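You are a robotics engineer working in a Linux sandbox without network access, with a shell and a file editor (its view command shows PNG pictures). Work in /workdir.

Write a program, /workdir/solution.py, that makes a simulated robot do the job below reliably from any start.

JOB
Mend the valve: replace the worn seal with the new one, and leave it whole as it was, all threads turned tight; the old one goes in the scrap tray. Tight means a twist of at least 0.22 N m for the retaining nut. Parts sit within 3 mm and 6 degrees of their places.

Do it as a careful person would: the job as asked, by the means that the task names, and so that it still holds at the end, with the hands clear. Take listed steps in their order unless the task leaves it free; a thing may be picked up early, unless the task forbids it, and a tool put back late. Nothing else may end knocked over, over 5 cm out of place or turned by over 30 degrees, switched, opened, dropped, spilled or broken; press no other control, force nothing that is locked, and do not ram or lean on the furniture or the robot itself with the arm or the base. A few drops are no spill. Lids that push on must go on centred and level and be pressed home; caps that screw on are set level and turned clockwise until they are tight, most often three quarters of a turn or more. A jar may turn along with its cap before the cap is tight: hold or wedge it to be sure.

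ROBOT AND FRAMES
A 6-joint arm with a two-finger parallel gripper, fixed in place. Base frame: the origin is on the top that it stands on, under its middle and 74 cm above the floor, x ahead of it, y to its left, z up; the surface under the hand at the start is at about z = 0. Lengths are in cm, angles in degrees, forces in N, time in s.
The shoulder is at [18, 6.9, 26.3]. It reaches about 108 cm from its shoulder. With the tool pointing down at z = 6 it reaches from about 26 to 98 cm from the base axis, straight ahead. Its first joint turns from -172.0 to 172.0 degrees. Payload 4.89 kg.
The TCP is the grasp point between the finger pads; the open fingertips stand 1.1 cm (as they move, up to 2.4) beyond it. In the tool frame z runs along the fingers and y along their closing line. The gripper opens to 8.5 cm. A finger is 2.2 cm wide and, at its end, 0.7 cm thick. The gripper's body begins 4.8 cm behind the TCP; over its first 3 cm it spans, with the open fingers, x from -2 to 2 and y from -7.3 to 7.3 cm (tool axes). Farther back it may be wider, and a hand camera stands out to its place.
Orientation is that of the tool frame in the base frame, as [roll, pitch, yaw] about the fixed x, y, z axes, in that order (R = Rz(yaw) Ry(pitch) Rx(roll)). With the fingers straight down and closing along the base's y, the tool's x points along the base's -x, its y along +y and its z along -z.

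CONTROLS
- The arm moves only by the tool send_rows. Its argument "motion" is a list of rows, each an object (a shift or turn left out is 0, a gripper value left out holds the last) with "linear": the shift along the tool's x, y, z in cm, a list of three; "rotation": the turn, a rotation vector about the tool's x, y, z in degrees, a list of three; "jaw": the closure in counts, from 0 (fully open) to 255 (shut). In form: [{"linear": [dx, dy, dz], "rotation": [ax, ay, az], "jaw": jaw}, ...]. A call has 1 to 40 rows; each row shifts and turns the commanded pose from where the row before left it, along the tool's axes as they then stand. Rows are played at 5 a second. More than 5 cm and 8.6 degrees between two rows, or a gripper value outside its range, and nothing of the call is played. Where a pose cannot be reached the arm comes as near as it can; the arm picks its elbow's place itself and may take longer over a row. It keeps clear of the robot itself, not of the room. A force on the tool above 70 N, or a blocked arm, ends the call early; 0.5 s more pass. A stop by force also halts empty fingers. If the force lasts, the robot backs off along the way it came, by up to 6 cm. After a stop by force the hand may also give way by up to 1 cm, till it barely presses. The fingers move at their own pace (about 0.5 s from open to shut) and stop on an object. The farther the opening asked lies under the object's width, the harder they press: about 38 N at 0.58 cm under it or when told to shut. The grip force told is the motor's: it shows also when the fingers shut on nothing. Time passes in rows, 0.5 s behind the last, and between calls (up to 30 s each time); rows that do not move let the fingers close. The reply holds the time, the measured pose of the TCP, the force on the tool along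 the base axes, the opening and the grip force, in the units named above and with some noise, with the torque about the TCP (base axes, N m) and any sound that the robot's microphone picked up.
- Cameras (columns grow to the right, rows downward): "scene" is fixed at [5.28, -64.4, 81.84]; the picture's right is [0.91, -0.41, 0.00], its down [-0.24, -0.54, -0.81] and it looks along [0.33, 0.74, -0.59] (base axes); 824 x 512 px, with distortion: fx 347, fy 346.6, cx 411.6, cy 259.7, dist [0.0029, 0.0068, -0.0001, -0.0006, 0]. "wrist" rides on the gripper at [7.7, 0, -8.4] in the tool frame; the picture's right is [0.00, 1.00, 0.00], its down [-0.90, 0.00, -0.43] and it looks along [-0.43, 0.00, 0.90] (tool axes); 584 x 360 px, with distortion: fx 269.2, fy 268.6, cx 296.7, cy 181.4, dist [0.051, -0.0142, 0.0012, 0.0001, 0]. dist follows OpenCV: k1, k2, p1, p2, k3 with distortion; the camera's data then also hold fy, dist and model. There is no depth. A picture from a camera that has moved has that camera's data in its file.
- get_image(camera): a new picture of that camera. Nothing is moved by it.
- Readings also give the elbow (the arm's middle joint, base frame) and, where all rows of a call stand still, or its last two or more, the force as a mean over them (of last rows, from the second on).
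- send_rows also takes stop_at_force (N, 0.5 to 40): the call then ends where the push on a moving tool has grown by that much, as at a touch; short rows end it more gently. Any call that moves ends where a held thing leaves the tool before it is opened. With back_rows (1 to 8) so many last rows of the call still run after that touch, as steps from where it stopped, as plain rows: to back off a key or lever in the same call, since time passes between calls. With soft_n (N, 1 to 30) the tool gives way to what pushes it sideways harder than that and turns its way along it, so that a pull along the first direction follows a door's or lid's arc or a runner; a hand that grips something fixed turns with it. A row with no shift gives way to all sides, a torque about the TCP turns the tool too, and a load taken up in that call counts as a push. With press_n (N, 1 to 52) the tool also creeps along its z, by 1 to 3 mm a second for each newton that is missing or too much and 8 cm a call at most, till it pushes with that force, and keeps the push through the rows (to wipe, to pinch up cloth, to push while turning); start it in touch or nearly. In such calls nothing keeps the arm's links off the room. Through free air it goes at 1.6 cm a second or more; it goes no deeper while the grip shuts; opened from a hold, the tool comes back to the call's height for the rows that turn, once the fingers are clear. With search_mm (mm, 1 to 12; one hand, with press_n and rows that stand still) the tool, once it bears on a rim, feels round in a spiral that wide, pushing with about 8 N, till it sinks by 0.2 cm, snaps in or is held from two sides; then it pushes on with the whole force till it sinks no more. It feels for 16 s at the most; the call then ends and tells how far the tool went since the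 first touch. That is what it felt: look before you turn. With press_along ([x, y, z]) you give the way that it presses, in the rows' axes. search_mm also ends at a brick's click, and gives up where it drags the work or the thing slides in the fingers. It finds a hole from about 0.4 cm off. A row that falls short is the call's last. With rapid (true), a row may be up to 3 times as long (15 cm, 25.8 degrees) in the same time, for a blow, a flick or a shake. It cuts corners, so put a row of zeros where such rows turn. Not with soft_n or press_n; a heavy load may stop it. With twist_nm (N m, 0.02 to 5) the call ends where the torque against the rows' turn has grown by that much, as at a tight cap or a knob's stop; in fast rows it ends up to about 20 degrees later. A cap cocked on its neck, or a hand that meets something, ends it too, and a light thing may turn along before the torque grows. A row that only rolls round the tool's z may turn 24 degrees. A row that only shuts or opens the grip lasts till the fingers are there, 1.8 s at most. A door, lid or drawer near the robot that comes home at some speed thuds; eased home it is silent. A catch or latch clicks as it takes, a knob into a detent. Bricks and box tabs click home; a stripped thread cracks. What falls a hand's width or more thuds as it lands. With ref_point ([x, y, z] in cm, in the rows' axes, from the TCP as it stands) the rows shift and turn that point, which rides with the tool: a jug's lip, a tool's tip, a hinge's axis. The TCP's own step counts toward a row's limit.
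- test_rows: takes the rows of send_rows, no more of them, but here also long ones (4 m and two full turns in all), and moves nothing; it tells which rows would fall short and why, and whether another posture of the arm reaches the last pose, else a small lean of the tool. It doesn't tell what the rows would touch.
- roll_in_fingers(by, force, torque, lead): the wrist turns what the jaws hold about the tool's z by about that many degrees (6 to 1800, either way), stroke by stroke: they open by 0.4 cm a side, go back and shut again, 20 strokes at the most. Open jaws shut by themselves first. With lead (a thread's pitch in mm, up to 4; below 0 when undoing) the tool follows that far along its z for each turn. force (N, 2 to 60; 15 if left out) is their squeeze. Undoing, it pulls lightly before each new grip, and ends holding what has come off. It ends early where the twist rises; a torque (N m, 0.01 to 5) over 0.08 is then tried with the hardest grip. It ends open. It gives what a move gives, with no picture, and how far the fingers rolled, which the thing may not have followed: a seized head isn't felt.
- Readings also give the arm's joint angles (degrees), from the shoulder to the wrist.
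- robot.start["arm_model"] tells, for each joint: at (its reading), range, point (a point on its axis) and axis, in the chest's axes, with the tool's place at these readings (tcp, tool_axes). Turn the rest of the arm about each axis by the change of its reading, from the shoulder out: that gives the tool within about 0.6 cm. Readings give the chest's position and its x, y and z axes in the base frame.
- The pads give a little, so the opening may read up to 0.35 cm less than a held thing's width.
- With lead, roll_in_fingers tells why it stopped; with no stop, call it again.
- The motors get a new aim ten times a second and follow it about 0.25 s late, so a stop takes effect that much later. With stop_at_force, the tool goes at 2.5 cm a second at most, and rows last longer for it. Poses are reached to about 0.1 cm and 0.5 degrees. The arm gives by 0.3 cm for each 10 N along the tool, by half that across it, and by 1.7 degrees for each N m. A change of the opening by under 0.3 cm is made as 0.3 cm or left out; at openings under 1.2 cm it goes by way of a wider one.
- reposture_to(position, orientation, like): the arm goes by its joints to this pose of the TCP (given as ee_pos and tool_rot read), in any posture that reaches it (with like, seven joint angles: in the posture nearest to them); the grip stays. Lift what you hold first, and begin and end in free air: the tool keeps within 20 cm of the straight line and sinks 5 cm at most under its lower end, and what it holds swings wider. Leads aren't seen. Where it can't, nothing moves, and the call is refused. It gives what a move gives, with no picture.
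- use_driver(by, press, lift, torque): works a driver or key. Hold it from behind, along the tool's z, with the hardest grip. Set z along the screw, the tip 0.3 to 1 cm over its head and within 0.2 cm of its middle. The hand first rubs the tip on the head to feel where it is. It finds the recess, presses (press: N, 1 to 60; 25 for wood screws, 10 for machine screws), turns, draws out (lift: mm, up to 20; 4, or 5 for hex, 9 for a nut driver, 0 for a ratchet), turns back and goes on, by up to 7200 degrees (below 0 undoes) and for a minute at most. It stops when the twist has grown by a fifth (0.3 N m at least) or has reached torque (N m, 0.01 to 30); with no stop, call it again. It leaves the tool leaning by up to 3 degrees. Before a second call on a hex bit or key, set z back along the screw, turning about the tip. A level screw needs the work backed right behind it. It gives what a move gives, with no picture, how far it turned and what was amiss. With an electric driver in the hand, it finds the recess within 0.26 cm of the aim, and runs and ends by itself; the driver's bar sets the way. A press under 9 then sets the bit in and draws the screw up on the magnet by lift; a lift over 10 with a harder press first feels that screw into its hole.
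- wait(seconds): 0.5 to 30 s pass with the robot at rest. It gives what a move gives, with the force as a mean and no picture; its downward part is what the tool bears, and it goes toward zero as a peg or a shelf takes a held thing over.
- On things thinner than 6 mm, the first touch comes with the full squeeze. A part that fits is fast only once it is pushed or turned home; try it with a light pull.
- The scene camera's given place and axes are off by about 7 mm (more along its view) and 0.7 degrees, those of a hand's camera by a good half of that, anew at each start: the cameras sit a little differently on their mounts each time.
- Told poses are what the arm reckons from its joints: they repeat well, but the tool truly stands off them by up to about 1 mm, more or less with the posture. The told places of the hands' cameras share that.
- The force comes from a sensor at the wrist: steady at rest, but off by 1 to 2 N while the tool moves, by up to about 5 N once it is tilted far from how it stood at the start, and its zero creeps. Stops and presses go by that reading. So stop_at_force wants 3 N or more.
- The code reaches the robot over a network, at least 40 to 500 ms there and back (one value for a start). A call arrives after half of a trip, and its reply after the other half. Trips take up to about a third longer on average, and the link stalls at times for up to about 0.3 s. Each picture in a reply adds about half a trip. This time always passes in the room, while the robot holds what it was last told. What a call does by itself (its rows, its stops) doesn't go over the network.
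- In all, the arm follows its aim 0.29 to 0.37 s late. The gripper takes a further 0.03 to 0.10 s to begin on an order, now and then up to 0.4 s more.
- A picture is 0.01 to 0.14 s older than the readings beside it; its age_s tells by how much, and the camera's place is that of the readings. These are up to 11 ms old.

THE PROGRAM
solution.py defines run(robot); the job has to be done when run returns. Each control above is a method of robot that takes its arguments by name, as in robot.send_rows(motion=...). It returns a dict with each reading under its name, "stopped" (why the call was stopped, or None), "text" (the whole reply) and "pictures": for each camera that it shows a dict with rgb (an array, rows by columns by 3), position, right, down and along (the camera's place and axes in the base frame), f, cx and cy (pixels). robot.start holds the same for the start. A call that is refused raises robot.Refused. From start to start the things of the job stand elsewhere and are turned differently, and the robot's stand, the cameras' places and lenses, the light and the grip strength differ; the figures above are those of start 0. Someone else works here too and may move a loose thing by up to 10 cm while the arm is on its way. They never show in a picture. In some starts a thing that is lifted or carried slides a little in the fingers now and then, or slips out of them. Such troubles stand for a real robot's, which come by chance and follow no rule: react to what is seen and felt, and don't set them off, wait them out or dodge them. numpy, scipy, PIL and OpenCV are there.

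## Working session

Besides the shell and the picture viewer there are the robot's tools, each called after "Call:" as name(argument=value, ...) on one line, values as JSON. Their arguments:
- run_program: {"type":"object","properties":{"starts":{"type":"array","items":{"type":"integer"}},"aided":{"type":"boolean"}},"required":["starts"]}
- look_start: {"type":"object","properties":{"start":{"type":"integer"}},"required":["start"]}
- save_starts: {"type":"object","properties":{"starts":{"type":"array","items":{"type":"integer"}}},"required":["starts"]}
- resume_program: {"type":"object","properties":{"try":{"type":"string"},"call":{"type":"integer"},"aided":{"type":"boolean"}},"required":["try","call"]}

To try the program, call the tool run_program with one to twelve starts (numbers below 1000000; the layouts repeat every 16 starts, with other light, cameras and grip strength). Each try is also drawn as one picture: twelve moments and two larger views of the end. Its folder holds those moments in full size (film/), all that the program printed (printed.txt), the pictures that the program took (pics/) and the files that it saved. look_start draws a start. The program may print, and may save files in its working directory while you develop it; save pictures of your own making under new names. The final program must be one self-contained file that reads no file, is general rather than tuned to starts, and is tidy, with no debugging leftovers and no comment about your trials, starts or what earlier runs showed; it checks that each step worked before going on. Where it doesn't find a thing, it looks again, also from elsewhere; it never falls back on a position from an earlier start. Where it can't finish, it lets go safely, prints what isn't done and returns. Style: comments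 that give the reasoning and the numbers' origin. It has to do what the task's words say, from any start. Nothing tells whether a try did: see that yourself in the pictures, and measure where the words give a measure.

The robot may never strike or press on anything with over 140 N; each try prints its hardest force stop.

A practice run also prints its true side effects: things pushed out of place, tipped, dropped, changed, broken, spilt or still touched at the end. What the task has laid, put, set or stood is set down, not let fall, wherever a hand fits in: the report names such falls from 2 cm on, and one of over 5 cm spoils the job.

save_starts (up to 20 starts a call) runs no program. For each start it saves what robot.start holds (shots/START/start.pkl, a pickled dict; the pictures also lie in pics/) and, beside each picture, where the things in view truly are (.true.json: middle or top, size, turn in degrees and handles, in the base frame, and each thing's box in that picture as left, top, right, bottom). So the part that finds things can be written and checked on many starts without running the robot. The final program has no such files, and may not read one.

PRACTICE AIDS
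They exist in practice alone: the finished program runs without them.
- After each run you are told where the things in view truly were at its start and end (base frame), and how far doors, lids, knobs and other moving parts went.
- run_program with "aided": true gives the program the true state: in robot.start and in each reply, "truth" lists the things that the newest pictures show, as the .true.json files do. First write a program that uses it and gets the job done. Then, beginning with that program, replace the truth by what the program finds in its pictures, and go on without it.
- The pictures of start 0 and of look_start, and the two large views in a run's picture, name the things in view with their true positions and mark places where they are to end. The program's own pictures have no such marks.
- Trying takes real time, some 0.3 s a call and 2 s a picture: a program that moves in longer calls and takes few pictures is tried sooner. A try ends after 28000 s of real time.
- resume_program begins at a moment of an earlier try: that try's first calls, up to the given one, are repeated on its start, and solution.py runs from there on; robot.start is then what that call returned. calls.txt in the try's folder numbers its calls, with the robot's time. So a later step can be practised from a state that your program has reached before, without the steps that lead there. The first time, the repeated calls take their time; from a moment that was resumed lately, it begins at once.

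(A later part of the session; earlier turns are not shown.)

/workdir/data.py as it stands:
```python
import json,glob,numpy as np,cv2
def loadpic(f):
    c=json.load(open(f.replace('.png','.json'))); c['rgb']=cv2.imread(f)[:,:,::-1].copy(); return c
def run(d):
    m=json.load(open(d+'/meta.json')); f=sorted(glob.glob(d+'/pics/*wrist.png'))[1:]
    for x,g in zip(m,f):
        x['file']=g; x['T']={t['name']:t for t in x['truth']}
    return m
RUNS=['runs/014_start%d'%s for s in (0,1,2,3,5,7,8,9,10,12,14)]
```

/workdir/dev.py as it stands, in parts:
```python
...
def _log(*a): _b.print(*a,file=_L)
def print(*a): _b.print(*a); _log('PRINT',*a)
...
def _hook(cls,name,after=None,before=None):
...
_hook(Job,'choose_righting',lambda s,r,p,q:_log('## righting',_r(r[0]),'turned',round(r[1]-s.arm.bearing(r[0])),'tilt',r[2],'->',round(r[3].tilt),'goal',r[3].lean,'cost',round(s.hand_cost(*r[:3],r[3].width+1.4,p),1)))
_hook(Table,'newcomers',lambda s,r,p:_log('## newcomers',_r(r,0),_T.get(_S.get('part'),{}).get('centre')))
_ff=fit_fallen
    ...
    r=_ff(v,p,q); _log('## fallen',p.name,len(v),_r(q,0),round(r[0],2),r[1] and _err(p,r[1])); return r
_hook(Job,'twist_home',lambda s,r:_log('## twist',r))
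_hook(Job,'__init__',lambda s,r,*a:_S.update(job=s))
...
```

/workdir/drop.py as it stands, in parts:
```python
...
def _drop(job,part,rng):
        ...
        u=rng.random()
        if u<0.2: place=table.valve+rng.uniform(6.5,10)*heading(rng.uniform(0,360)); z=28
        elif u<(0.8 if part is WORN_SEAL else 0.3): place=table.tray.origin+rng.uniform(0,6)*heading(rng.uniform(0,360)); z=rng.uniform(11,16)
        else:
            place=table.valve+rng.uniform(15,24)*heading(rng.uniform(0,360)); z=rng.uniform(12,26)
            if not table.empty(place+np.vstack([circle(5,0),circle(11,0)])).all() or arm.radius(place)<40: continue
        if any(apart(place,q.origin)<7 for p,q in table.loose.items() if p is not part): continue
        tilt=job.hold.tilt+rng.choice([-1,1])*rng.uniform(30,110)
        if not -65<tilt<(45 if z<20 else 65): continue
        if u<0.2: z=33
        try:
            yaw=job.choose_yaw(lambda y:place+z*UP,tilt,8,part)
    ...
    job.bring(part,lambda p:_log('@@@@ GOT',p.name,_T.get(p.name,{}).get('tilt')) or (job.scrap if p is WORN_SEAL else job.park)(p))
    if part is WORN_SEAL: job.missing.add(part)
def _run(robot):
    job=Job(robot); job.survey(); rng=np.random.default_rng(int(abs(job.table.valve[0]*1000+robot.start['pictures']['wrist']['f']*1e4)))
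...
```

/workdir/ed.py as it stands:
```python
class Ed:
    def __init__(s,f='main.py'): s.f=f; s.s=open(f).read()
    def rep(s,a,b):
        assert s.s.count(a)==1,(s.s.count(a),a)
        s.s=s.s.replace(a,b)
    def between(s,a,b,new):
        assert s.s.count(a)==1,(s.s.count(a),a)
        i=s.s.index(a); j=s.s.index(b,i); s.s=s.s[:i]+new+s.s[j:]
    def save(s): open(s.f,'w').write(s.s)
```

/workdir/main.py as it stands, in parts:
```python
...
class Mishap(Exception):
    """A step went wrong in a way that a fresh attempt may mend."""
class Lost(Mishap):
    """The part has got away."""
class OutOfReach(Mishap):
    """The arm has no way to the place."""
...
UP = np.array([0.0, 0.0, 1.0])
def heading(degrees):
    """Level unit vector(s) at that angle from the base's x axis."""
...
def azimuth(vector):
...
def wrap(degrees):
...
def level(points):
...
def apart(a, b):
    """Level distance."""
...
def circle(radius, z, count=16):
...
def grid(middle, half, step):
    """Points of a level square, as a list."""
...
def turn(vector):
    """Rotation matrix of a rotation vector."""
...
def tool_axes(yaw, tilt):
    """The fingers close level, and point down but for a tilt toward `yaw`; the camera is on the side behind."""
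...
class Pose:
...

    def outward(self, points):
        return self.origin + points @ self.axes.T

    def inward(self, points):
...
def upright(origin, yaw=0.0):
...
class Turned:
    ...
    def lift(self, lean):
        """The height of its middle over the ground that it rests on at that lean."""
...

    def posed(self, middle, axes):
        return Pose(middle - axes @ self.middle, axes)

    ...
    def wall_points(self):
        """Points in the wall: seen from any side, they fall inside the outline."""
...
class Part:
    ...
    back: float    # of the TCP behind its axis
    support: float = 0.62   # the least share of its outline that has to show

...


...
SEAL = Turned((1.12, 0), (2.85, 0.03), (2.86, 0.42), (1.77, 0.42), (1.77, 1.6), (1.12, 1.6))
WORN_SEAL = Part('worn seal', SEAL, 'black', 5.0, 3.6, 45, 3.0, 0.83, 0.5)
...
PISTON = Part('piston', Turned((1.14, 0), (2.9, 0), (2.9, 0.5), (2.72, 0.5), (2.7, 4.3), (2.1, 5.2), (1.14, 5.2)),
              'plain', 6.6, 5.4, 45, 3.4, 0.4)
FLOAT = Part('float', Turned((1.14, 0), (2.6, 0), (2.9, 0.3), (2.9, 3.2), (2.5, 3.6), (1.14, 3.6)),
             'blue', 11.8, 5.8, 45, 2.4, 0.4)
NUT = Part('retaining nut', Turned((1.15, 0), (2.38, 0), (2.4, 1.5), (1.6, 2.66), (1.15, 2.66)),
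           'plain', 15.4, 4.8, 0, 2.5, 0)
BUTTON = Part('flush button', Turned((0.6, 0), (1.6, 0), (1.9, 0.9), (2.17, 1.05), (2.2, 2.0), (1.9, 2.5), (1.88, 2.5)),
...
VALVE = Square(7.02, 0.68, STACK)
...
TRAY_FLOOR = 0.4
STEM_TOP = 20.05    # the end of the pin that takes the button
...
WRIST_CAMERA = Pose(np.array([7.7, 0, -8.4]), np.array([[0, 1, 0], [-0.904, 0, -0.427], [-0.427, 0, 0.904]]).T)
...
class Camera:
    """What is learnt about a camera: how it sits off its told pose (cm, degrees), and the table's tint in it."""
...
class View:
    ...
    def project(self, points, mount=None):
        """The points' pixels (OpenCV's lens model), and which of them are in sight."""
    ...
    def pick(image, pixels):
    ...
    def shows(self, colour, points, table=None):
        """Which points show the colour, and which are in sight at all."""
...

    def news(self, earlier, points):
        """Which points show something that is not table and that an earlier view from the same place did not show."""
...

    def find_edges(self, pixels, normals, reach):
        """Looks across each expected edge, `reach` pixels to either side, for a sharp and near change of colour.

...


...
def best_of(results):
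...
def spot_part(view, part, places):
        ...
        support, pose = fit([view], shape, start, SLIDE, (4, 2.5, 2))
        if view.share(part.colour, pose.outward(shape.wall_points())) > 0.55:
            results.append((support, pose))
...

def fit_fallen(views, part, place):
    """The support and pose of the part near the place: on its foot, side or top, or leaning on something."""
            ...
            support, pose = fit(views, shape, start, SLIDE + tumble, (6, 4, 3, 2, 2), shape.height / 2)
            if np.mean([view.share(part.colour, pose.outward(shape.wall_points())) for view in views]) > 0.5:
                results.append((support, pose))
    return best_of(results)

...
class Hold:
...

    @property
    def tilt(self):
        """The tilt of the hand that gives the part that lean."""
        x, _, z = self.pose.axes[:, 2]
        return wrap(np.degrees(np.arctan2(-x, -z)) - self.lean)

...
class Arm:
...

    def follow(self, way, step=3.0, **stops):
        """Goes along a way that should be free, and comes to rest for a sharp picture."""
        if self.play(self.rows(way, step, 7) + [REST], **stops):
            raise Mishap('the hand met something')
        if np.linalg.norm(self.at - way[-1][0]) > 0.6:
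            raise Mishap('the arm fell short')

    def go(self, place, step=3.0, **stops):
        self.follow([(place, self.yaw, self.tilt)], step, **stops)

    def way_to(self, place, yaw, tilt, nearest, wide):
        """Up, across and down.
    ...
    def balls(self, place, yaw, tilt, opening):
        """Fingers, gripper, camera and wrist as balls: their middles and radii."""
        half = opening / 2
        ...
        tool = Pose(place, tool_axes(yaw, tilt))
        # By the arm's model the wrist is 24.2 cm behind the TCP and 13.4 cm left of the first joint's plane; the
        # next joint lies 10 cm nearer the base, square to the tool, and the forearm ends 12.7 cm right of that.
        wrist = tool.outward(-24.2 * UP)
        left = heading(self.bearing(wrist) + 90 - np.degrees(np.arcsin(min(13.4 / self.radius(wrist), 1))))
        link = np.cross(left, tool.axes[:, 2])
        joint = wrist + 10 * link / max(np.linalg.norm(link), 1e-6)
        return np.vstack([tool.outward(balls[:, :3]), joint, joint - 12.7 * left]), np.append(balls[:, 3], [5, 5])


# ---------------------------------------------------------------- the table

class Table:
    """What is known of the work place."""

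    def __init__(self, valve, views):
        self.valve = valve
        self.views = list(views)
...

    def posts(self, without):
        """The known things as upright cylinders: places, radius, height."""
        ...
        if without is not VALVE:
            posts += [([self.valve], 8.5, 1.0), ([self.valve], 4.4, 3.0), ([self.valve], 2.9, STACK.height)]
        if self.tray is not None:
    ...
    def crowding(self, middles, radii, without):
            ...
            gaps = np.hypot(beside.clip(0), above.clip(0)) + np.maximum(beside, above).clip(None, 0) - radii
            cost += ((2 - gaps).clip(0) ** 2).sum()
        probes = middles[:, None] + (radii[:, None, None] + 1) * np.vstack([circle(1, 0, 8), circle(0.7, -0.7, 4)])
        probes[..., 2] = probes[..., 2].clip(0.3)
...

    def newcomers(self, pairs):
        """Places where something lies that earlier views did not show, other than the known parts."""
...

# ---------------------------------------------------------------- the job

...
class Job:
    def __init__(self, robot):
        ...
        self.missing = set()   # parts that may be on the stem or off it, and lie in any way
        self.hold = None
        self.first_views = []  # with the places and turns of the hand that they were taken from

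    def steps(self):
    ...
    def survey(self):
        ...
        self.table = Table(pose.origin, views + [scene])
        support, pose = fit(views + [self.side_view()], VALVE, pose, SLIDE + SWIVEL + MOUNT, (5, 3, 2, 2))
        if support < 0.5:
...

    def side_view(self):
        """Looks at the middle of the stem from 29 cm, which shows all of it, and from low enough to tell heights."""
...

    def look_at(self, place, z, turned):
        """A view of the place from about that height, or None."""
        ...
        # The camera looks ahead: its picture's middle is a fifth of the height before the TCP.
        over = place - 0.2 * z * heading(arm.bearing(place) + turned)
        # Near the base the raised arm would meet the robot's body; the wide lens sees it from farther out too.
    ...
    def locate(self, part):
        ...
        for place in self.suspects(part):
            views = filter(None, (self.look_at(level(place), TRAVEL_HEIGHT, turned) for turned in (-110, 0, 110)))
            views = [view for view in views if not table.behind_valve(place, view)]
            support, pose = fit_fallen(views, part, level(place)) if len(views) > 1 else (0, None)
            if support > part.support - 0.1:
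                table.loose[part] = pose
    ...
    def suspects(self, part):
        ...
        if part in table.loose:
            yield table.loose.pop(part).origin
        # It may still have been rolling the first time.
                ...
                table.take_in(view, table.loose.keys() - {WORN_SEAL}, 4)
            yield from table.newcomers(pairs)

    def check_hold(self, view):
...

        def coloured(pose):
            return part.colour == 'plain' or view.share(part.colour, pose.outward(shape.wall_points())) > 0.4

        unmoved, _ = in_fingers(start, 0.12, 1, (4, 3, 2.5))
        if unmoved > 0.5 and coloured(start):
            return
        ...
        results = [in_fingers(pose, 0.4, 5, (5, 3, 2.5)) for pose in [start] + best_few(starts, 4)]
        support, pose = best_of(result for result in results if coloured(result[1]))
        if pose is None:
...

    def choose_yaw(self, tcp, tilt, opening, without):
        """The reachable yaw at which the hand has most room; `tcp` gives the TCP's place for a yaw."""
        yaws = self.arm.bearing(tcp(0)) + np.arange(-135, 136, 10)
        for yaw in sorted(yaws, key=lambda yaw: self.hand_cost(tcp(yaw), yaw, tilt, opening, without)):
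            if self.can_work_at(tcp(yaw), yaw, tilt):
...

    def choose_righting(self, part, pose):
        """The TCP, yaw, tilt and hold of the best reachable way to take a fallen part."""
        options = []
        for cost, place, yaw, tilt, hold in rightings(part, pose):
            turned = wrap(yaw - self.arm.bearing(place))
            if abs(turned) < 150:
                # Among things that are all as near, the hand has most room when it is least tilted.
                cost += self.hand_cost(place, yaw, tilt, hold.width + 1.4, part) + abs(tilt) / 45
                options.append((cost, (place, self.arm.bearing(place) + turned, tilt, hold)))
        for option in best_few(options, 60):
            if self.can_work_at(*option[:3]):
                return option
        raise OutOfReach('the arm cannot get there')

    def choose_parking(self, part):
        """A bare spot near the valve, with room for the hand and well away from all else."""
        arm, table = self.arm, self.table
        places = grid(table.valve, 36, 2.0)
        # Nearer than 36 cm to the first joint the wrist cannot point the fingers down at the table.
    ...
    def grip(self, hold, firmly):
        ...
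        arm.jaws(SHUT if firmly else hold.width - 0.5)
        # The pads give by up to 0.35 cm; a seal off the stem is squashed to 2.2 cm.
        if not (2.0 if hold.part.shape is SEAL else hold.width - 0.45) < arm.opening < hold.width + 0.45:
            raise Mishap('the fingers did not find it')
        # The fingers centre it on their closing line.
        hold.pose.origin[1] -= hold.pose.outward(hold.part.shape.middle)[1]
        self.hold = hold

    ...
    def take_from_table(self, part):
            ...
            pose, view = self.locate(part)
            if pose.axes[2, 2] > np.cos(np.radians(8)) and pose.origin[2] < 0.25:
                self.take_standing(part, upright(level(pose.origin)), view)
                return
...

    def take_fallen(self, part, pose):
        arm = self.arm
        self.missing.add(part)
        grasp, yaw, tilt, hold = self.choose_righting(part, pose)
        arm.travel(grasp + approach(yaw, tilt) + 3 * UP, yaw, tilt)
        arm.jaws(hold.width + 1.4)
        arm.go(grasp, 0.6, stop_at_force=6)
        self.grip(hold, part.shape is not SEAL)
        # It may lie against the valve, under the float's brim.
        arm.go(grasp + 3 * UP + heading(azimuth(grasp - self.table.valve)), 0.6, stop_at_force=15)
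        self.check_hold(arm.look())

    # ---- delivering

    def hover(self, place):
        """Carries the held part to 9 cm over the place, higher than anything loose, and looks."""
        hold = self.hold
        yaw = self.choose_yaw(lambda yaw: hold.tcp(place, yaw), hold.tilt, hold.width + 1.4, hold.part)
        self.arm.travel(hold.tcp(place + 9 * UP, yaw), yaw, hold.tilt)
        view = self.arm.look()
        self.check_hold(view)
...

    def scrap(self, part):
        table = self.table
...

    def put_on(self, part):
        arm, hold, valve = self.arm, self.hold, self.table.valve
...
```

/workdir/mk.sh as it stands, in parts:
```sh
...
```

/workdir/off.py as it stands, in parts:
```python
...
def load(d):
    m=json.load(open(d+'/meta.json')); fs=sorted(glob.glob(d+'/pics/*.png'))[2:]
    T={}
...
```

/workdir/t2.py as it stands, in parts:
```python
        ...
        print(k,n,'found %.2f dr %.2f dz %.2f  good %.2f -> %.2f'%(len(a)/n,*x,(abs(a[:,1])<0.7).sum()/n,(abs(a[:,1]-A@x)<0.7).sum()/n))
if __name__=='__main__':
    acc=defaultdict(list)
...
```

View /workdir/runs/026_start48/film.png

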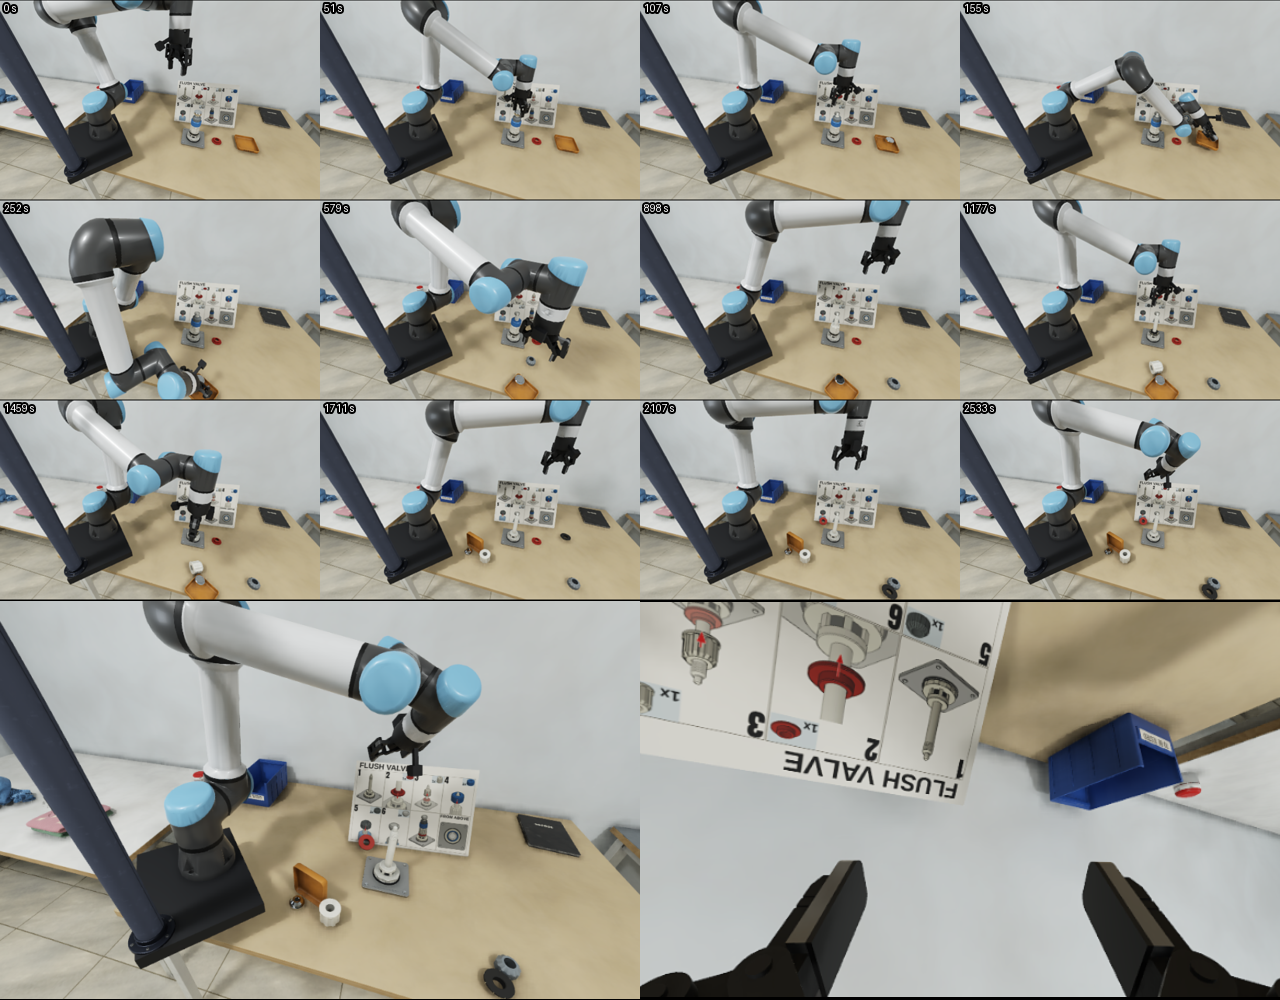

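```bash
cd /workdir && cat > t12.py <<'EOF'
from off import *
import sys
from multiprocessing import Pool
order=[M.NEW_SEAL,M.PISTON,M.FLOAT,M.NUT,M.BUTTON]
def hs(v,valve,part):
    res=[]
    for z in np.arange(part.seat, M.STEM_TOP + 0.5, 1.0):
        _, start = M.best_shift([v], part.shape, M.upright(valve + z * M.UP), np.outer(np.arange(-5, 6) / 10, M.UP))
        s, pose = M.fit([v], part.shape, start, [M.freedom(shift=0.3 * M.UP)], (3, 2))
        c=v.share(part.colour, pose.outward(part.shape.wall_points()))
        if c > 0.5: res.append((round(s,2), round(pose.origin[2],1)))
    return max(res,default=(0,0))
def f(d):
    out=[]
    try: m=load(d)
    except Exception as e: return out
    for x in m:
        if 'side_view' in x['who'] and x.get('part'):
            cam=M.Camera(); cam.mount=np.array(x['mount']); cam.tint=np.array(x['tint']); v=view(x,cam); valve=np.array(x['valve'])
            names={t['name']:t for t in x['truth'] if 'centre' in t}
            def on(p):
                t=x['T'].get(p.name); return t is not None and M.apart(np.array(t['centre']),valve)<1 and p.name in names
            p=[q for q in order+[M.WORN_SEAL] if q.name==x['part']][0]
            out.append((p.name,on(p),hs(v,valve,p),x['file']))
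            if on(p) and p in order[:-1]:
                q=order[order.index(p)+1]
                if not on(q): out.append((q.name,False,hs(v,valve,q),x['file']))
    return out
if __name__=='__main__':
    R=sum(Pool(8).map(f,sorted(glob.glob('runs/02[0-36]_*'))),[])
    for p in order+[M.WORN_SEAL]:
        for on in (True,False):
            r=sorted([x for x in R if x[0]==p.name and x[1]==on],key=lambda x:x[2][0],reverse=not on)
            print(p.name,on,len(r),[(float(x[2][0]),float(x[2][1])) for x in r[:8]], r[0][3] if r else '')
EOF
nproc; python3 t12.py; cat runs/02[0-3]_*/log.txt | grep -A1 "^## grip" | grep -v "^--" | paste - - | sed -E 's/## grip ([a-z ]+) .* w ([0-9.]+).*/\1,\2/' | awk -F, '{if(!($1 in mn)||$2<mn[$1])mn[$1]=$2; if($2>mx[$1])mx[$1]=$2} END{for(k in mn)print k,mn[k],mx[k]}'
```

```text
2
new seal True 18 [(0.0, 0.0), (0.61, 5.1), (0.61, 5.0), (0.62, 5.0), (0.63, 5.0), (0.63, 5.0), (0.64, 5.0), (0.64, 5.0)] runs/023_start38/pics/730_wrist.png
new seal False 27 [(0.0, 0.0), (0.0, 0.0), (0.0, 0.0), (0.0, 0.0), (0.0, 0.0), (0.0, 0.0), (0.0, 0.0), (0.0, 0.0)] runs/023_start45/pics/162_wrist.png
piston True 18 [(0.16, 14.3), (0.47, 6.6), (0.48, 6.5), (0.52, 6.6), (0.52, 6.6), (0.52, 6.6), (0.53, 6.5), (0.54, 6.5)] runs/023_start38/pics/767_wrist.png
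piston False 31 [(0.66, 6.5), (0.61, 6.6), (0.6, 13.0), (0.48, 6.1), (0.39, 6.0), (0.38, 16.1), (0.31, 16.4), (0.31, 16.5)] runs/026_start51/pics/372_wrist.png
float True 16 [(0.0, 0.0), (0.6, 11.8), (0.64, 11.8), (0.65, 11.9), (0.67, 11.8), (0.67, 11.8), (0.67, 11.8), (0.68, 11.8)] runs/023_start38/pics/792_wrist.png
float False 35 [(0.82, 11.8), (0.75, 12.1), (0.74, 11.8), (0.43, 12.0), (0.33, 20.2), (0.27, 20.2), (0.26, 20.2), (0.26, 20.3)] runs/026_start50/pics/303_wrist.png
retaining nut True 39 [(0.0, 0.0), (0.6, 15.5), (0.6, 15.5), (0.6, 15.4), (0.64, 16.5), (0.64, 16.5), (0.64, 15.4), (0.64, 16.5)] runs/023_start38/pics/1077_wrist.png
retaining nut False 29 [(0.71, 15.5), (0.42, 18.0), (0.39, 18.7), (0.37, 18.7), (0.37, 15.4), (0.36, 19.4), (0.35, 15.3), (0.35, 15.3)] runs/026_start50/pics/137_wrist.png
flush button True 15 [(0.43, 18.8), (0.44, 18.7), (0.49, 18.8), (0.5, 18.8), (0.5, 18.8), (0.53, 18.7), (0.53, 18.8), (0.55, 18.8)] runs/020_start32/pics/324_wrist.png
flush button False 60 [(0.51, 18.3), (0.36, 18.3), (0.35, 19.0), (0.34, 19.9), (0.34, 18.9), (0.34, 19.5), (0.34, 19.5), (0.33, 18.3)] runs/026_start50/pics/1046_wrist.png
worn seal True 0 [] 
worn seal False 22 [(0.65, 5.0), (0.63, 4.7), (0.55, 5.0), (0.54, 4.9), (0.54, 4.9), (0.48, 5.2), (0.45, 5.3), (0.29, 20.1)] runs/026_start51/pics/721_wrist.png
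new seal 3.0 3.2
piston 5.19 5.41
retaining nut 4.62 4.81
flush button 4.23 4.4
worn seal 3.47 3.61
float 5.59 5.81
```

```bash
cd /workdir && cat >> t12.py <<'EOF'
    import pickle; pickle.dump(R,open('v/R.pkl','wb'))
EOF
python3 t12.py >/dev/null; python3 - <<'EOF'
import pickle
R=pickle.load(open('/workdir/v/R.pkl','rb'))
for x in R:
    if not x[1] and x[2][0]>0.37: print(x)
EOF
grep -n "## height" runs/026_*/log.txt | grep -v None | cut -c1-120; ls runs/026_start51/pics | wc -l; python3 -c "
import json; print(len(json.load(open('/workdir/runs/026_start51/meta.json'))))"
```

```text
('piston', False, (np.float64(0.38), np.float64(16.1)), 'runs/020_start32/pics/168_wrist.png')
('retaining nut', False, (np.float64(0.42), np.float64(18.0)), 'runs/020_start32/pics/250_wrist.png')
('retaining nut', np.False_, (np.float64(0.39), np.float64(18.7)), 'runs/020_start33/pics/084_wrist.png')
('piston', np.False_, (np.float64(0.39), np.float64(6.0)), 'runs/026_start48/pics/537_wrist.png')
('worn seal', False, (np.float64(0.63), np.float64(4.7)), 'runs/026_start48/pics/596_wrist.png')
('flush button', np.False_, (np.float64(0.51), np.float64(18.3)), 'runs/026_start50/pics/1046_wrist.png')
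('retaining nut', np.False_, (np.float64(0.71), np.float64(15.5)), 'runs/026_start50/pics/137_wrist.png')
('float', np.False_, (np.float64(0.82), np.float64(11.8)), 'runs/026_start50/pics/303_wrist.png')
('float', np.False_, (np.float64(0.75), np.float64(12.1)), 'runs/026_start50/pics/408_wrist.png')
('float', np.False_, (np.float64(0.74), np.float64(11.8)), 'runs/026_start50/pics/433_wrist.png')
('float', np.False_, (np.float64(0.43), np.float64(12.0)), 'runs/026_start51/pics/118_wrist.png')
('piston', np.False_, (np.float64(0.6), np.float64(13.0)), 'runs/026_start51/pics/136_wrist.png')
('piston', np.False_, (np.float64(0.66), np.float64(6.5)), 'runs/026_start51/pics/372_wrist.png')
('piston', np.False_, (np.float64(0.61), np.float64(6.6)), 'runs/026_start51/pics/432_wrist.png')
('piston', np.False_, (np.float64(0.48), np.float64(6.1)), 'runs/026_start51/pics/599_wrist.png')
('worn seal', np.False_, (np.float64(0.65), np.float64(5.0)), 'runs/026_start51/pics/721_wrist.png')
('worn seal', np.False_, (np.float64(0.45), np.float64(5.3)), 'runs/026_start51/pics/756_wrist.png')
('worn seal', np.False_, (np.float64(0.54), np.float64(4.9)), 'runs/026_start51/pics/780_wrist.png')
('worn seal', np.False_, (np.float64(0.54), np.float64(4.9)), 'runs/026_start51/pics/803_wrist.png')
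('worn seal', np.False_, (np.float64(0.48), np.float64(5.2)), 'runs/026_start51/pics/815_wrist.png')
('worn seal', np.False_, (np.float64(0.55), np.float64(5.0)), 'runs/026_start51/pics/827_wrist.png')
runs/026_start48/log.txt:404:## height piston 15.01 [-1.1, 6.6]
runs/026_start48/log.txt:418:## height piston 15.02 [-1.1, 6.6]
740
368
```

```bash
cd /workdir && sed -i "s|fs=sorted(glob.glob(d+'/pics/\*.png'))\[2:\]|fs=sorted(glob.glob(d+'/pics/*.png'),key=lambda f:int(f.split('/')[-1].split('_')[0]))[2:]|" off.py && python3 t12.py; python3 - <<'EOF'
import pickle
R=pickle.load(open('/workdir/v/R.pkl','rb'))
for x in R:
    if not x[1] and x[2][0]>0.37: print(x)
EOF
```

```text
new seal True 18 [(0.61, 5.1), (0.61, 5.0), (0.62, 5.0), (0.63, 5.0), (0.63, 5.0), (0.64, 5.0), (0.64, 5.0), (0.64, 5.0)] runs/020_start39/pics/199_wrist.png
new seal False 27 [(0.0, 0.0), (0.0, 0.0), (0.0, 0.0), (0.0, 0.0), (0.0, 0.0), (0.0, 0.0), (0.0, 0.0), (0.0, 0.0)] runs/023_start45/pics/162_wrist.png
piston True 18 [(0.47, 6.6), (0.48, 6.5), (0.52, 6.6), (0.52, 6.6), (0.52, 6.6), (0.53, 6.5), (0.54, 6.5), (0.54, 6.6)] runs/020_start41/pics/195_wrist.png
piston False 31 [(0.42, 15.0), (0.41, 15.0), (0.39, 14.9), (0.39, 15.0), (0.38, 16.1), (0.36, 5.9), (0.31, 16.4), (0.31, 16.5)] runs/026_start48/pics/487_wrist.png
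float True 16 [(0.6, 11.8), (0.64, 11.8), (0.65, 11.9), (0.67, 11.8), (0.67, 11.8), (0.67, 11.8), (0.68, 11.8), (0.69, 11.8)] runs/023_start44/pics/251_wrist.png
float False 35 [(0.33, 20.2), (0.27, 20.2), (0.26, 20.2), (0.26, 20.3), (0.0, 0.0), (0.0, 0.0), (0.0, 0.0), (0.0, 0.0)] runs/023_start34/pics/203_wrist.png
retaining nut True 39 [(0.6, 15.5), (0.6, 15.5), (0.6, 15.4), (0.64, 16.5), (0.64, 16.5), (0.64, 15.4), (0.64, 16.5), (0.65, 15.4)] runs/020_start39/pics/292_wrist.png
retaining nut False 29 [(0.42, 18.0), (0.39, 18.7), (0.39, 15.4), (0.37, 18.7), (0.37, 15.4), (0.37, 15.3), (0.36, 19.4), (0.36, 17.1)] runs/020_start32/pics/250_wrist.png
flush button True 15 [(0.43, 18.8), (0.44, 18.7), (0.49, 18.8), (0.5, 18.8), (0.5, 18.8), (0.53, 18.7), (0.53, 18.8), (0.55, 18.8)] runs/020_start32/pics/324_wrist.png
flush button False 60 [(0.36, 18.3), (0.36, 19.5), (0.35, 19.0), (0.34, 19.9), (0.34, 18.9), (0.34, 19.5), (0.34, 19.5), (0.34, 19.5)] runs/020_start32/pics/293_wrist.png
worn seal True 0 [] 
worn seal False 22 [(0.29, 20.1), (0.24, 20.1), (0.22, 20.2), (0.2, 20.2), (0.16, 20.5), (0.0, 0.0), (0.0, 0.0), (0.0, 0.0)] runs/026_start49/pics/673_wrist.png
('piston', False, (np.float64(0.38), np.float64(16.1)), 'runs/020_start32/pics/168_wrist.png')
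('retaining nut', False, (np.float64(0.42), np.float64(18.0)), 'runs/020_start32/pics/250_wrist.png')
('retaining nut', np.False_, (np.float64(0.39), np.float64(18.7)), 'runs/020_start33/pics/084_wrist.png')
('retaining nut', np.False_, (np.float64(0.39), np.float64(15.4)), 'runs/026_start48/pics/201_wrist.png')
('piston', np.False_, (np.float64(0.42), np.float64(15.0)), 'runs/026_start48/pics/487_wrist.png')
('piston', np.False_, (np.float64(0.41), np.float64(15.0)), 'runs/026_start48/pics/501_wrist.png')
('piston', np.False_, (np.float64(0.39), np.float64(14.9)), 'runs/026_start48/pics/514_wrist.png')
('piston', np.False_, (np.float64(0.39), np.float64(15.0)), 'runs/026_start48/pics/664_wrist.png')
```

```bash
cd /workdir && cat > e3.py <<'EOF'
from ed import Ed
e=Ed()
e.rep("'blue', 11.8, 5.8, 45, 2.4, 0.4)","'blue', 11.8, 5.8, 45, 2.4, 0.4, 0.7)")
e.rep("'plain', 15.4, 4.8, 0, 2.5, 0)","'plain', 15.4, 4.8, 0, 2.5, 0, 0.7)")
e.rep("'plain', 6.6, 5.4, 45, 3.4, 0.4)","'plain', 6.6, 5.4, 45, 3.4, 0.4, 0.64)")
e.rep("    support: float = 0.62   # the least share of its outline that has to show","    support: float   # the least share of its outline that has to show; less for black rubber and chrome")
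e.between('    def news(self, earlier, points):','    def find_edges(','''    def news(self, earlier, colour, points):
        """Which points show the colour and have changed since an earlier view from here, and which are in sight."""
        now, before = (view.pick(view.contrast, view.project(points)[0]) for view in (self, earlier))
        matches, seen = self.shows(colour, points)
        return matches & (np.linalg.norm(now - before, axis=-1) > 10), seen

''')
e.rep('''            if np.mean([view.share(part.colour, pose.outward(shape.wall_points())) for view in views]) > 0.5:
                results.append((support, pose))
''','''            coloured = np.mean([view.share(part.colour, pose.outward(shape.wall_points())) for view in views]) > 0.5
            if coloured and -0.4 < shape.lowest(pose) < 1.0:
                results.append((support, pose))
''')
e.rep('''    def posed(self, middle, axes):''','''    def lowest(self, pose):
        return pose.outward(self.middle)[2] - self.lift(pose.lean)

    def posed(self, middle, axes):''')
e.rep('''    def outward(self, points):''','''    @property
    def lean(self):
        return np.degrees(np.arccos(np.clip(self.axes[2, 2], -1, 1)))

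    def outward(self, points):''')
e.between('    def follow(self, way','    def go(','''    def follow(self, way, step=3.0, **stops):
        """Goes along a way that should be free, and comes to rest for a sharp picture."""
        # Rows count from the commanded pose. After a stop that is not the measured one, which takes a second go.
        for stretch in (way, way[-1:]):
            if self.play(self.rows(stretch, step, 7) + [REST], **stops):
                raise Mishap('the hand met something')
            if np.linalg.norm(self.at - way[-1][0]) < 0.6:
                return
        raise Mishap('the arm fell short')

''')
e.between('        # By the arm\'s model the wrist is','# ---------------------------------------------------------------- the table','''        # By the arm's model the wrist is 24.2 cm behind the TCP and 13.4 cm left of the first joint's plane; the
        # next joint lies 10 cm nearer the base, square to the tool, and the forearm ends 12.7 cm right of that.
        wrist = tool.outward(-24.2 * UP)
        left = heading(self.bearing(wrist) + 90 - np.degrees(np.arcsin(min(13.4 / self.radius(wrist), 1))))
        link = np.cross(left, tool.axes[:, 2])
        joint = wrist + 10 * link / max(np.linalg.norm(link), 1e-6)
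        end = joint - 12.7 * left
        # Forearm (39.2 cm) and upper arm (42.5 cm) make a triangle with the line to the shoulder, 26.3 cm up.
        back = self.first_joint + 26.3 * UP - end
        span = np.linalg.norm(back)
        rise = np.degrees(np.arccos(np.clip((39.2 ** 2 + span ** 2 - 42.5 ** 2) / (2 * 39.2 * span), -1, 1)))
        forearm = end + np.outer([0, 7, 14, 21], turn(rise * left) @ back / span)
        return np.vstack([tool.outward(balls[:, :3]), joint, forearm]), np.append(balls[:, 3], [5, 5, 4.5, 4.5, 4.5])


''')
e.rep('"""Fingers, gripper, camera and wrist as balls','"""Fingers, gripper, camera, wrist and forearm as balls')
e.rep('''    def posts(self, without):''','''    def inland(self, place):
        """The place, or the nearest to it that leaves the hand room from the table's edges: a wall may be there."""
        for edge in np.tile(self.edges, (2, 1)):
            place = place - max(place[:2] @ edge[:2] + edge[2] + 10, 0) * level(edge)
        return place

    def posts(self, without):''')
e.rep("([self.valve], 8.5, 1.0)","([self.valve], 8.5, 0.8)")
e.rep("            cost += ((2 - gaps).clip(0) ** 2).sum()\n","            cost += ((2 - gaps).clip(0) ** 2 + 30 * (-gaps).clip(0)).sum()\n")
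e.between('    def newcomers(self, pairs):','# ---------------------------------------------------------------- the job','''    def newcomers(self, pairs, colour):
        """Places on the table, the plate or the tray where something has turned up that is not a known part."""
        places = grid(self.valve, 66, 0.8)
        ground = (self.empty(places[:, None] + circle(2, 0, 4)).mean(1) > 0.6) | (apart(places, self.valve) < 11)
        places = places[ground | (apart(places, self.tray.origin) < 9 if self.tray else False)]
        for known in [self.valve] + [pose.origin for pose in self.loose.values()]:
            places = places[apart(places, known) > 4.6]
        body = places[:, None] + np.vstack([circle(1.4, 1.2, 6), circle(2.1, 1.0, 8)])
        new, seen = np.sum([view.news(earlier, colour, body) for view, earlier in pairs], (0, 3))
        # What only one view shows may be anywhere along its line of sight.
        return [place for _, place in peaks(places, new / np.maximum(seen, 1.5 * body.shape[1]), 6, 0.25, 4)]

    def in_tray(self, shape, pose):
        """Whether the thing lies flat on the tray's floor."""
        flat = min(pose.lean, 180 - pose.lean) < 10 and shape.lowest(pose) < TRAY_FLOOR + 0.4
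        return flat and self.tray is not None and abs(self.tray.inward(pose.origin)[:2]).max() < 3


''')
e.between('    def side_view(self):','    def look_at(','''    def side_view(self, besides=()):
        """Looks at the middle of the stem from 29 cm, which shows all of it, and from low enough to tell heights."""
        def lookout(yaw):
            sight = WRIST_CAMERA.outward(29 * UP)
            return self.table.valve + 11 * UP - tool_axes(yaw, 30) @ sight
        yaw = self.choose_yaw(lookout, 30, 8.5, VALVE, besides)
        self.arm.travel(lookout(yaw), yaw, 30)
        self.arm.jaws(8.5)
        return self.arm.look()

    def height_on_stem(self, part):
        """The height of the part's foot on the stem, or None. Where one view leaves doubt, others are added."""
        # The stem hides part of the outline, and by itself matches about a third of it.
        needed = max(0.7 * part.support, 0.4)
        views, yaws = [], []
        while len(views) < 3:
            views.append(self.side_view(yaws))
            yaws.append(self.arm.yaw)
            support, pose = fit_on_stem(views, part, self.table.valve)
            if abs(support - needed) > 0.08:
                break
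        return pose.origin[2] if support > needed else None

''')
e.rep('''def fit_fallen(views, part, place):''','''def coloured(views, part, pose):
    return np.mean([view.share(part.colour, pose.outward(part.shape.wall_points())) for view in views])


def fit_on_stem(views, part, valve):
    """The support and pose of the best match for the part anywhere from its seat up the stem."""
    shifts, results = np.outer(np.arange(-5, 6) / 10, UP), []
    for z in np.arange(part.seat, STEM_TOP + 0.5, 1.0):
        _, start = best_shift(views, part.shape, upright(valve + z * UP), shifts)
        results.append(fit(views, part.shape, start, [freedom(shift=0.3 * UP)], (3, 2)))
    return best_of(result for result in results if coloured(views, part, result[1]) > 0.5)


def fit_fallen(views, part, place):''')
e.rep('''            coloured = np.mean([view.share(part.colour, pose.outward(shape.wall_points())) for view in views]) > 0.5
            if coloured and -0.4''','''            if coloured(views, part, pose) > 0.5 and -0.4''')
e.rep("if view.share(part.colour, pose.outward(shape.wall_points())) > 0.55:","if coloured([view], part, pose) > 0.55:")
e.rep('''        def coloured(pose):
            return part.colour == 'plain' or view.share(part.colour, pose.outward(shape.wall_points())) > 0.4
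''','''        def plausible(pose):
            return part.colour == 'plain' or coloured([view], part, pose) > 0.4
''')
e.rep("unmoved > 0.5 and coloured(start)","unmoved > 0.5 and plausible(start)")
e.rep("for result in results if coloured(result[1]))","for result in results if plausible(result[1]))")
e.rep("over = place - 0.2 * z * heading(arm.bearing(place) + turned)","over = self.table.inland(place - 0.2 * z * heading(arm.bearing(place) + turned))")
e.rep("self.look_at(level(place), TRAVEL_HEIGHT, turned) for turned in (-110, 0, 110)","self.look_at(place, 30, turned) for turned in (-110, 0, 110)")
e.rep('''fit_fallen(views, part, level(place)) if len(views) > 1 else (0, None)
            if support > part.support - 0.1:''','''fit_fallen(views, part, place) if len(views) > 1 else (0, None)
            # The valve's seat is white and round too.
            if support > part.support - 0.05 and apart(pose.outward(part.shape.middle), table.valve) > 5:''')
e.rep("yield table.loose.pop(part).origin","yield level(table.loose.pop(part).outward(part.shape.middle))")
e.rep("yield from table.newcomers(pairs)","yield from table.newcomers(pairs, part.colour)")
e.rep('''    def choose_yaw(self, tcp, tilt, opening, without):
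        """The reachable yaw at which the hand has most room; `tcp` gives the TCP's place for a yaw."""
        yaws = self.arm.bearing(tcp(0)) + np.arange(-135, 136, 10)
''','''    def choose_yaw(self, tcp, tilt, opening, without, besides=()):
        """The reachable yaw at which the hand has most room; `tcp` gives the TCP's place for a yaw."""
        yaws = self.arm.bearing(tcp(0)) + np.arange(-135, 136, 10)
        yaws = [yaw for yaw in yaws if all(abs(yaw - other) > 25 for other in besides)]
''')
e.between('    def choose_righting(','    def choose_parking(','''    def choose_righting(self, part, pose):
        """The TCP, yaw, tilt and hold of the best reachable way to take a fallen part."""
        arm, options = self.arm, []
        for cost, place, yaw, tilt, hold in rightings(part, pose):
            yaw = arm.bearing(place) + wrap(yaw - arm.bearing(place))
            above = arm.balls(place + approach(yaw, tilt), yaw, tilt, 8.5)
            cost += self.hand_cost(place, yaw, tilt, hold.width + 1.4, part) + 0.3 * self.table.crowding(*above, part)
            # A wall may stand at the table's edge, and a way that has just failed is likely to fail again.
            cost += 2 * self.table.beyond_edge(above[0][:-4]).sum() + abs(tilt) / 45
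            cost += sum(15 for other in self.failed_ways if np.hypot(wrap(yaw - other[0]), tilt - other[1]) < 25)
            options.append((cost, place, yaw, tilt, hold))
        # From about 120 on, the hand or the arm would be well inside something.
        for cost, *option in sorted(options, key=lambda option: option[0]):
            if cost < 120 and self.can_work_at(*option[:3]):
                return option
        raise OutOfReach('the hand has no room to take it')

''')
e.rep("        self.hold = None\n        self.first_views","        self.hold = None\n        self.failed_ways = []  # yaws and tilts at which a fallen part could not be taken\n        self.first_views")
e.between('        # The pads give by up to 0.35 cm; a seal off','        # The fingers centre it','''        # The pads give by up to 0.35 cm; a seal off the stem is squashed to 2.2 cm.
        shape = hold.part.shape
        least, most = (2.0, hold.width + 0.3) if shape is SEAL else (hold.width - 0.45, 2 * shape.radius + 0.1)
        if not least < arm.opening < most:
            raise Mishap('the fingers did not close on it')
''')
e.rep("hold.pose.outward(hold.part.shape.middle)[1]","hold.pose.outward(shape.middle)[1]")
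e.rep('''            if pose.axes[2, 2] > np.cos(np.radians(8)) and pose.origin[2] < 0.25:
''','''            if part is WORN_SEAL and self.table.in_tray(SEAL, pose):
                return
            if pose.lean < 8 and pose.origin[2] < 0.25:
''')
e.between('    def take_fallen(self','    # ---- delivering','''    def take_fallen(self, part, pose):
        arm = self.arm
        self.missing.add(part)
        grasp, yaw, tilt, hold = self.choose_righting(part, pose)
        self.failed_ways.append((yaw, tilt))
        # Here the hand may be close to things, so it feels its way down from 15 cm above.
        arm.travel(grasp + approach(yaw, tilt) + 15 * UP, yaw, tilt)
        arm.jaws(hold.width + 1.4)
        arm.follow([(grasp + approach(yaw, tilt), yaw, tilt), (grasp, yaw, tilt)], 0.6, stop_at_force=6)
        self.grip(hold, part.shape is not SEAL)
        # It may lie against the valve, under the float's brim.
        arm.go(grasp + 3 * UP + heading(azimuth(grasp - self.table.valve)), 0.6, stop_at_force=15)
        self.check_hold(arm.look())
        self.failed_ways.clear()

''')
e.rep('''        self.arm.travel(hold.tcp(place + 9 * UP, yaw), yaw, hold.tilt)
''','''        # Tilted backward, the camera would have the part between itself and the place.
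        self.arm.travel(hold.tcp(place + 9 * UP, yaw), yaw, max(hold.tilt, 0))
''')
e.between('    def scrap(self, part):','    def put_on(','''    def hover_over_tray(self):
        table = self.table
        for _ in range(4):
            tray = table.tray and spot_tray(self.hover(table.tray.origin + TRAY_FLOOR * UP), table.tray.origin, 12)
            if tray and apart(tray.origin, table.tray.origin) < 1.5:
                table.tray = tray
                return
            self.locate_tray()
        raise Mishap('the scrap tray is not where it was seen')

    def scrap(self, part):
        table = self.table
        if self.hold:   # else it has slipped into the tray already
            self.hover_over_tray()
            self.set_down(table.tray.origin + TRAY_FLOOR * UP)
        del table.loose[part]
        view = self.locate_tray()
        if view.share('black', grid(table.tray.origin, 4, 0.4) + UP) < 0.1:
            raise Lost('it is not in the tray')

''')
e.save()
d=Ed('dev.py')
d.rep("_hook(Table,'newcomers',lambda s,r,p:","_hook(Table,'newcomers',lambda s,r,p,c:")
d.rep("_hook(Job,'twist_home'","""_fs=fit_on_stem
def fit_on_stem(v,p,q):
    r=_fs(v,p,q); _log('## stemfit',p.name,len(v),round(r[0],2),r[1] and round(r[1].origin[2],2)); return r
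_hook(Job,'twist_home'""")
d.save()
EOF
python3 e3.py; sh mk.sh
cat > t13.py <<'EOF'
import numpy as np, main as M, re, glob
from off import FakeRobot
a=M.Arm(FakeRobot())
# start 0: elbow [5.48,2.3,68.71] at tcp [40.98,-33.79,48.05]
m,r=a.balls(np.array([40.98,-33.79,48.05]),0,0,8); print(m[-5:].round(1)); d=(m[-1]-m[-4])/21; print(m[-4]+39.2*d)
EOF
python3 t13.py; grep -h "^## yaw" runs/023_*/log.txt | awk '{print $5}' | sort -n | tail -5
```

```text
[[ 36.  -25.1  72.2]
 [ 25.  -31.5  72.2]
 [ 21.4 -25.5  71.6]
 [ 17.9 -19.5  71. ]
 [ 14.3 -13.5  70.4]]
[ 5.05906328  2.09725868 68.73542329]
19.7
19.7
20.3
21.3
55.7
```

```bash
cd /workdir && python3 - <<'EOF'
from ed import Ed
d=Ed('drop.py')
d.rep("z=rng.uniform(12,26)","z=rng.uniform(9,15)")
d.rep("rng.uniform(30,110)","(rng.uniform(0,25) if u<0.2 else rng.uniform(40,110))")
d.rep("        if u<0.2: z=33\n","")
d.rep("rng.uniform(6.5,10)","rng.uniform(4,9)")
d.rep("(45 if z<20 else 65)","46")
d.rep("rng.uniform(0,6)*heading","rng.uniform(2,7)*heading")
d.rep("    if part is WORN_SEAL: job.missing.add(part)\n","")
d.save()
EOF
cat main.py dev.py drop.py > solution.py
```

```text
(no output)
```

Call:
run_program(starts=[48,49,50,51], aided=true)

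```text
start 48: the program ran to its end; ended at 1162 s after 591 calls; force stops 2, the hardest at 87 N; side effects: valve button on the floor; picture: runs/027_start48/film.png
truly, at the start (base frame, cm): new seal middle [65.3, -32.8, 0.8], turned 51.0 degrees; piston middle [54.3, -23.5, 9.2], turned -45.0 degrees; float middle [54.3, -23.5, 13.6], turned -45.0 degrees; retaining nut middle [54.3, -23.5, 16.7], turned -45.0 degrees; flush button middle [54.3, -23.5, 20.0], turned -45.0 degrees; worn seal middle [54.3, -23.5, 5.8], turned -45.0 degrees; valve scrap top [78.5, -43.2, 0.4], turned -44.0 degrees
truly, at the end (base frame, cm): new seal middle [61.2, -37.0, 0.8], turned 47.0 degrees; piston middle [54.3, -23.5, 9.2], turned -45.0 degrees; float middle [54.3, -23.5, 13.6], turned -45.0 degrees; retaining nut middle [54.3, -23.5, 16.7], turned -45.0 degrees; flush button middle [25.5, -152.3, -71.9], turned 150.0 degrees; worn seal middle [54.3, -23.5, 5.8], turned -45.0 degrees; valve scrap top [78.5, -43.2, 0.4], turned -44.0 degrees; leaflet middle [63.1, -16.8, 13.0], turned -24.0 degrees
flush button: the hand met something; trying again
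flush button: the fingers did not close on it; trying again
flush button: the fingers did not close on it; trying again
flush button: the hand met something; trying again
flush button: the hand met something; trying again
flush button: the hand met something; trying again
flush button: the hand met something; trying again
flush button: the hand met something; trying again
GIVEUP flush button the flush button failed 8 times
retaining nut: the hand met something; trying again
retaining nut: the hand met something; trying again
retaining nut: the hand met something; trying again
retaining nut: the hand met something; trying again
retaining nut: the hand met something; trying again
retaining nut: the hand met something; trying again
retaining nut: the hand met something; trying again
retaining nut: the hand met something; trying again
GIVEUP retaining nut the retaining nut failed 8 times

start 49: the program ran to its end; ended at 1658 s after 1047 calls; force stops 0; side effects: valve piston on the floor; valve worn was dropped, not set down; picture: runs/027_start49/film.png
truly, at the start (base frame, cm): new seal middle [72.7, 1.6, 0.8], turned 11.0 degrees; piston middle [55.0, 6.8, 9.2], turned 0.0 degrees; float middle [55.0, 6.8, 13.6], turned 0.0 degrees; retaining nut middle [55.0, 6.8, 16.7], turned 0.0 degrees; flush button middle [55.0, 6.8, 20.0], turned 0.0 degrees; worn seal middle [55.0, 6.8, 5.8], turned 0.0 degrees; valve scrap top [85.0, 13.6, 0.4], turned -25.0 degrees; leaflet middle [62.9, 35.8, 13.3], turned -2.0 degrees
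truly, at the end (base frame, cm): new seal middle [65.0, -5.1, 0.8], turned -141.0 degrees; piston middle [161.0, -0.2, -71.2], turned 114.0 degrees; float middle [79.1, -11.2, 1.8], turned 66.0 degrees; retaining nut middle [69.0, -15.2, 1.4], turned 109.0 degrees; flush button middle [59.0, -13.3, 1.3], turned 91.0 degrees; worn seal middle [87.4, 13.7, 1.2], turned 175.0 degrees; valve scrap top [86.1, 14.5, 0.4], turned -26.0 degrees
flush button: the arm cannot get there; trying again
flush button: the arm cannot get there; trying again
flush button: the arm cannot get there; trying again
flush button: the arm cannot get there; trying again
flush button: the arm cannot get there; trying again
retaining nut: it slipped out of the fingers; trying again
GIVEUP piston the piston is nowhere to be seen

start 50: the program ran to its end; ended at 2581 s after 1233 calls; force stops 0; side effects: valve seal is still touched; picture: runs/027_start50/film.png
truly, at the start (base frame, cm): new seal middle [73.9, 3.7, 0.8], turned -126.0 degrees; piston middle [55.0, 6.8, 9.2], turned 0.0 degrees; float middle [55.0, 6.8, 13.6], turned 0.0 degrees; retaining nut middle [55.0, 6.8, 16.7], turned 0.0 degrees; flush button middle [55.0, 6.8, 20.0], turned 0.0 degrees; worn seal middle [55.0, 6.8, 5.8], turned 0.0 degrees; valve scrap top [90.5, 6.6, 0.4], turned 16.0 degrees
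truly, at the end (base frame, cm): new seal middle [45.3, 2.0, 35.8], turned 18.0 degrees; piston middle [49.1, -13.2, 2.6], turned 65.0 degrees; float middle [59.0, -11.2, 1.8], turned -117.0 degrees; flush button middle [42.9, -5.3, 1.3], turned -31.0 degrees; worn seal middle [89.9, 6.6, 1.2], turned -9.0 degrees; valve scrap top [90.4, 6.4, 0.4], turned 15.0 degrees; leaflet middle [57.6, 28.7, 13.3], turned -8.0 degrees
retaining nut: the arm cannot get there; trying again
GIVEUP retaining nut the retaining nut is nowhere to be seen
new seal: it slipped out of the fingers; trying again
new seal: the fingers are empty; trying again
new seal: the fingers are empty; trying again
new seal: the fingers are empty; trying again
new seal: the fingers are empty; trying again
new seal: the fingers are empty; trying again
new seal: the fingers are empty; trying again
new seal: the fingers are empty; trying again
new seal: the fingers are empty; trying again
GIVEUP new seal the new seal failed 8 times

start 51: the program ran to its end; ended at 1914 s after 828 calls; force stops 0; side effects: valve piston on the floor; valve worn was dropped, not set down; picture: runs/027_start51/film.png
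truly, at the start (base frame, cm): new seal middle [76.8, 4.2, 0.8], turned -29.0 degrees; piston middle [55.0, -3.2, 9.2], turned 0.0 degrees; float middle [55.0, -3.2, 13.6], turned 0.0 degrees; retaining nut middle [55.0, -3.2, 16.7], turned 0.0 degrees; flush button middle [55.0, -3.2, 20.0], turned 0.0 degrees; worn seal middle [55.0, -3.2, 5.8], turned 0.0 degrees; valve scrap top [83.3, -13.3, 0.4], turned 5.0 degrees; leaflet middle [56.2, 28.4, 13.3], turned 12.0 degrees
truly, at the end (base frame, cm): 
flush button: the arm cannot get there; trying again
flush button: it slipped out of the fingers; trying again
flush button: it slipped out of the fingers; trying again
GIVEUP piston the piston is nowhere to be seen
worn seal: the hand met something; trying again
new seal: it slipped out of the fingers; trying again
GIVEUP new seal the new seal is nowhere to be seen
```

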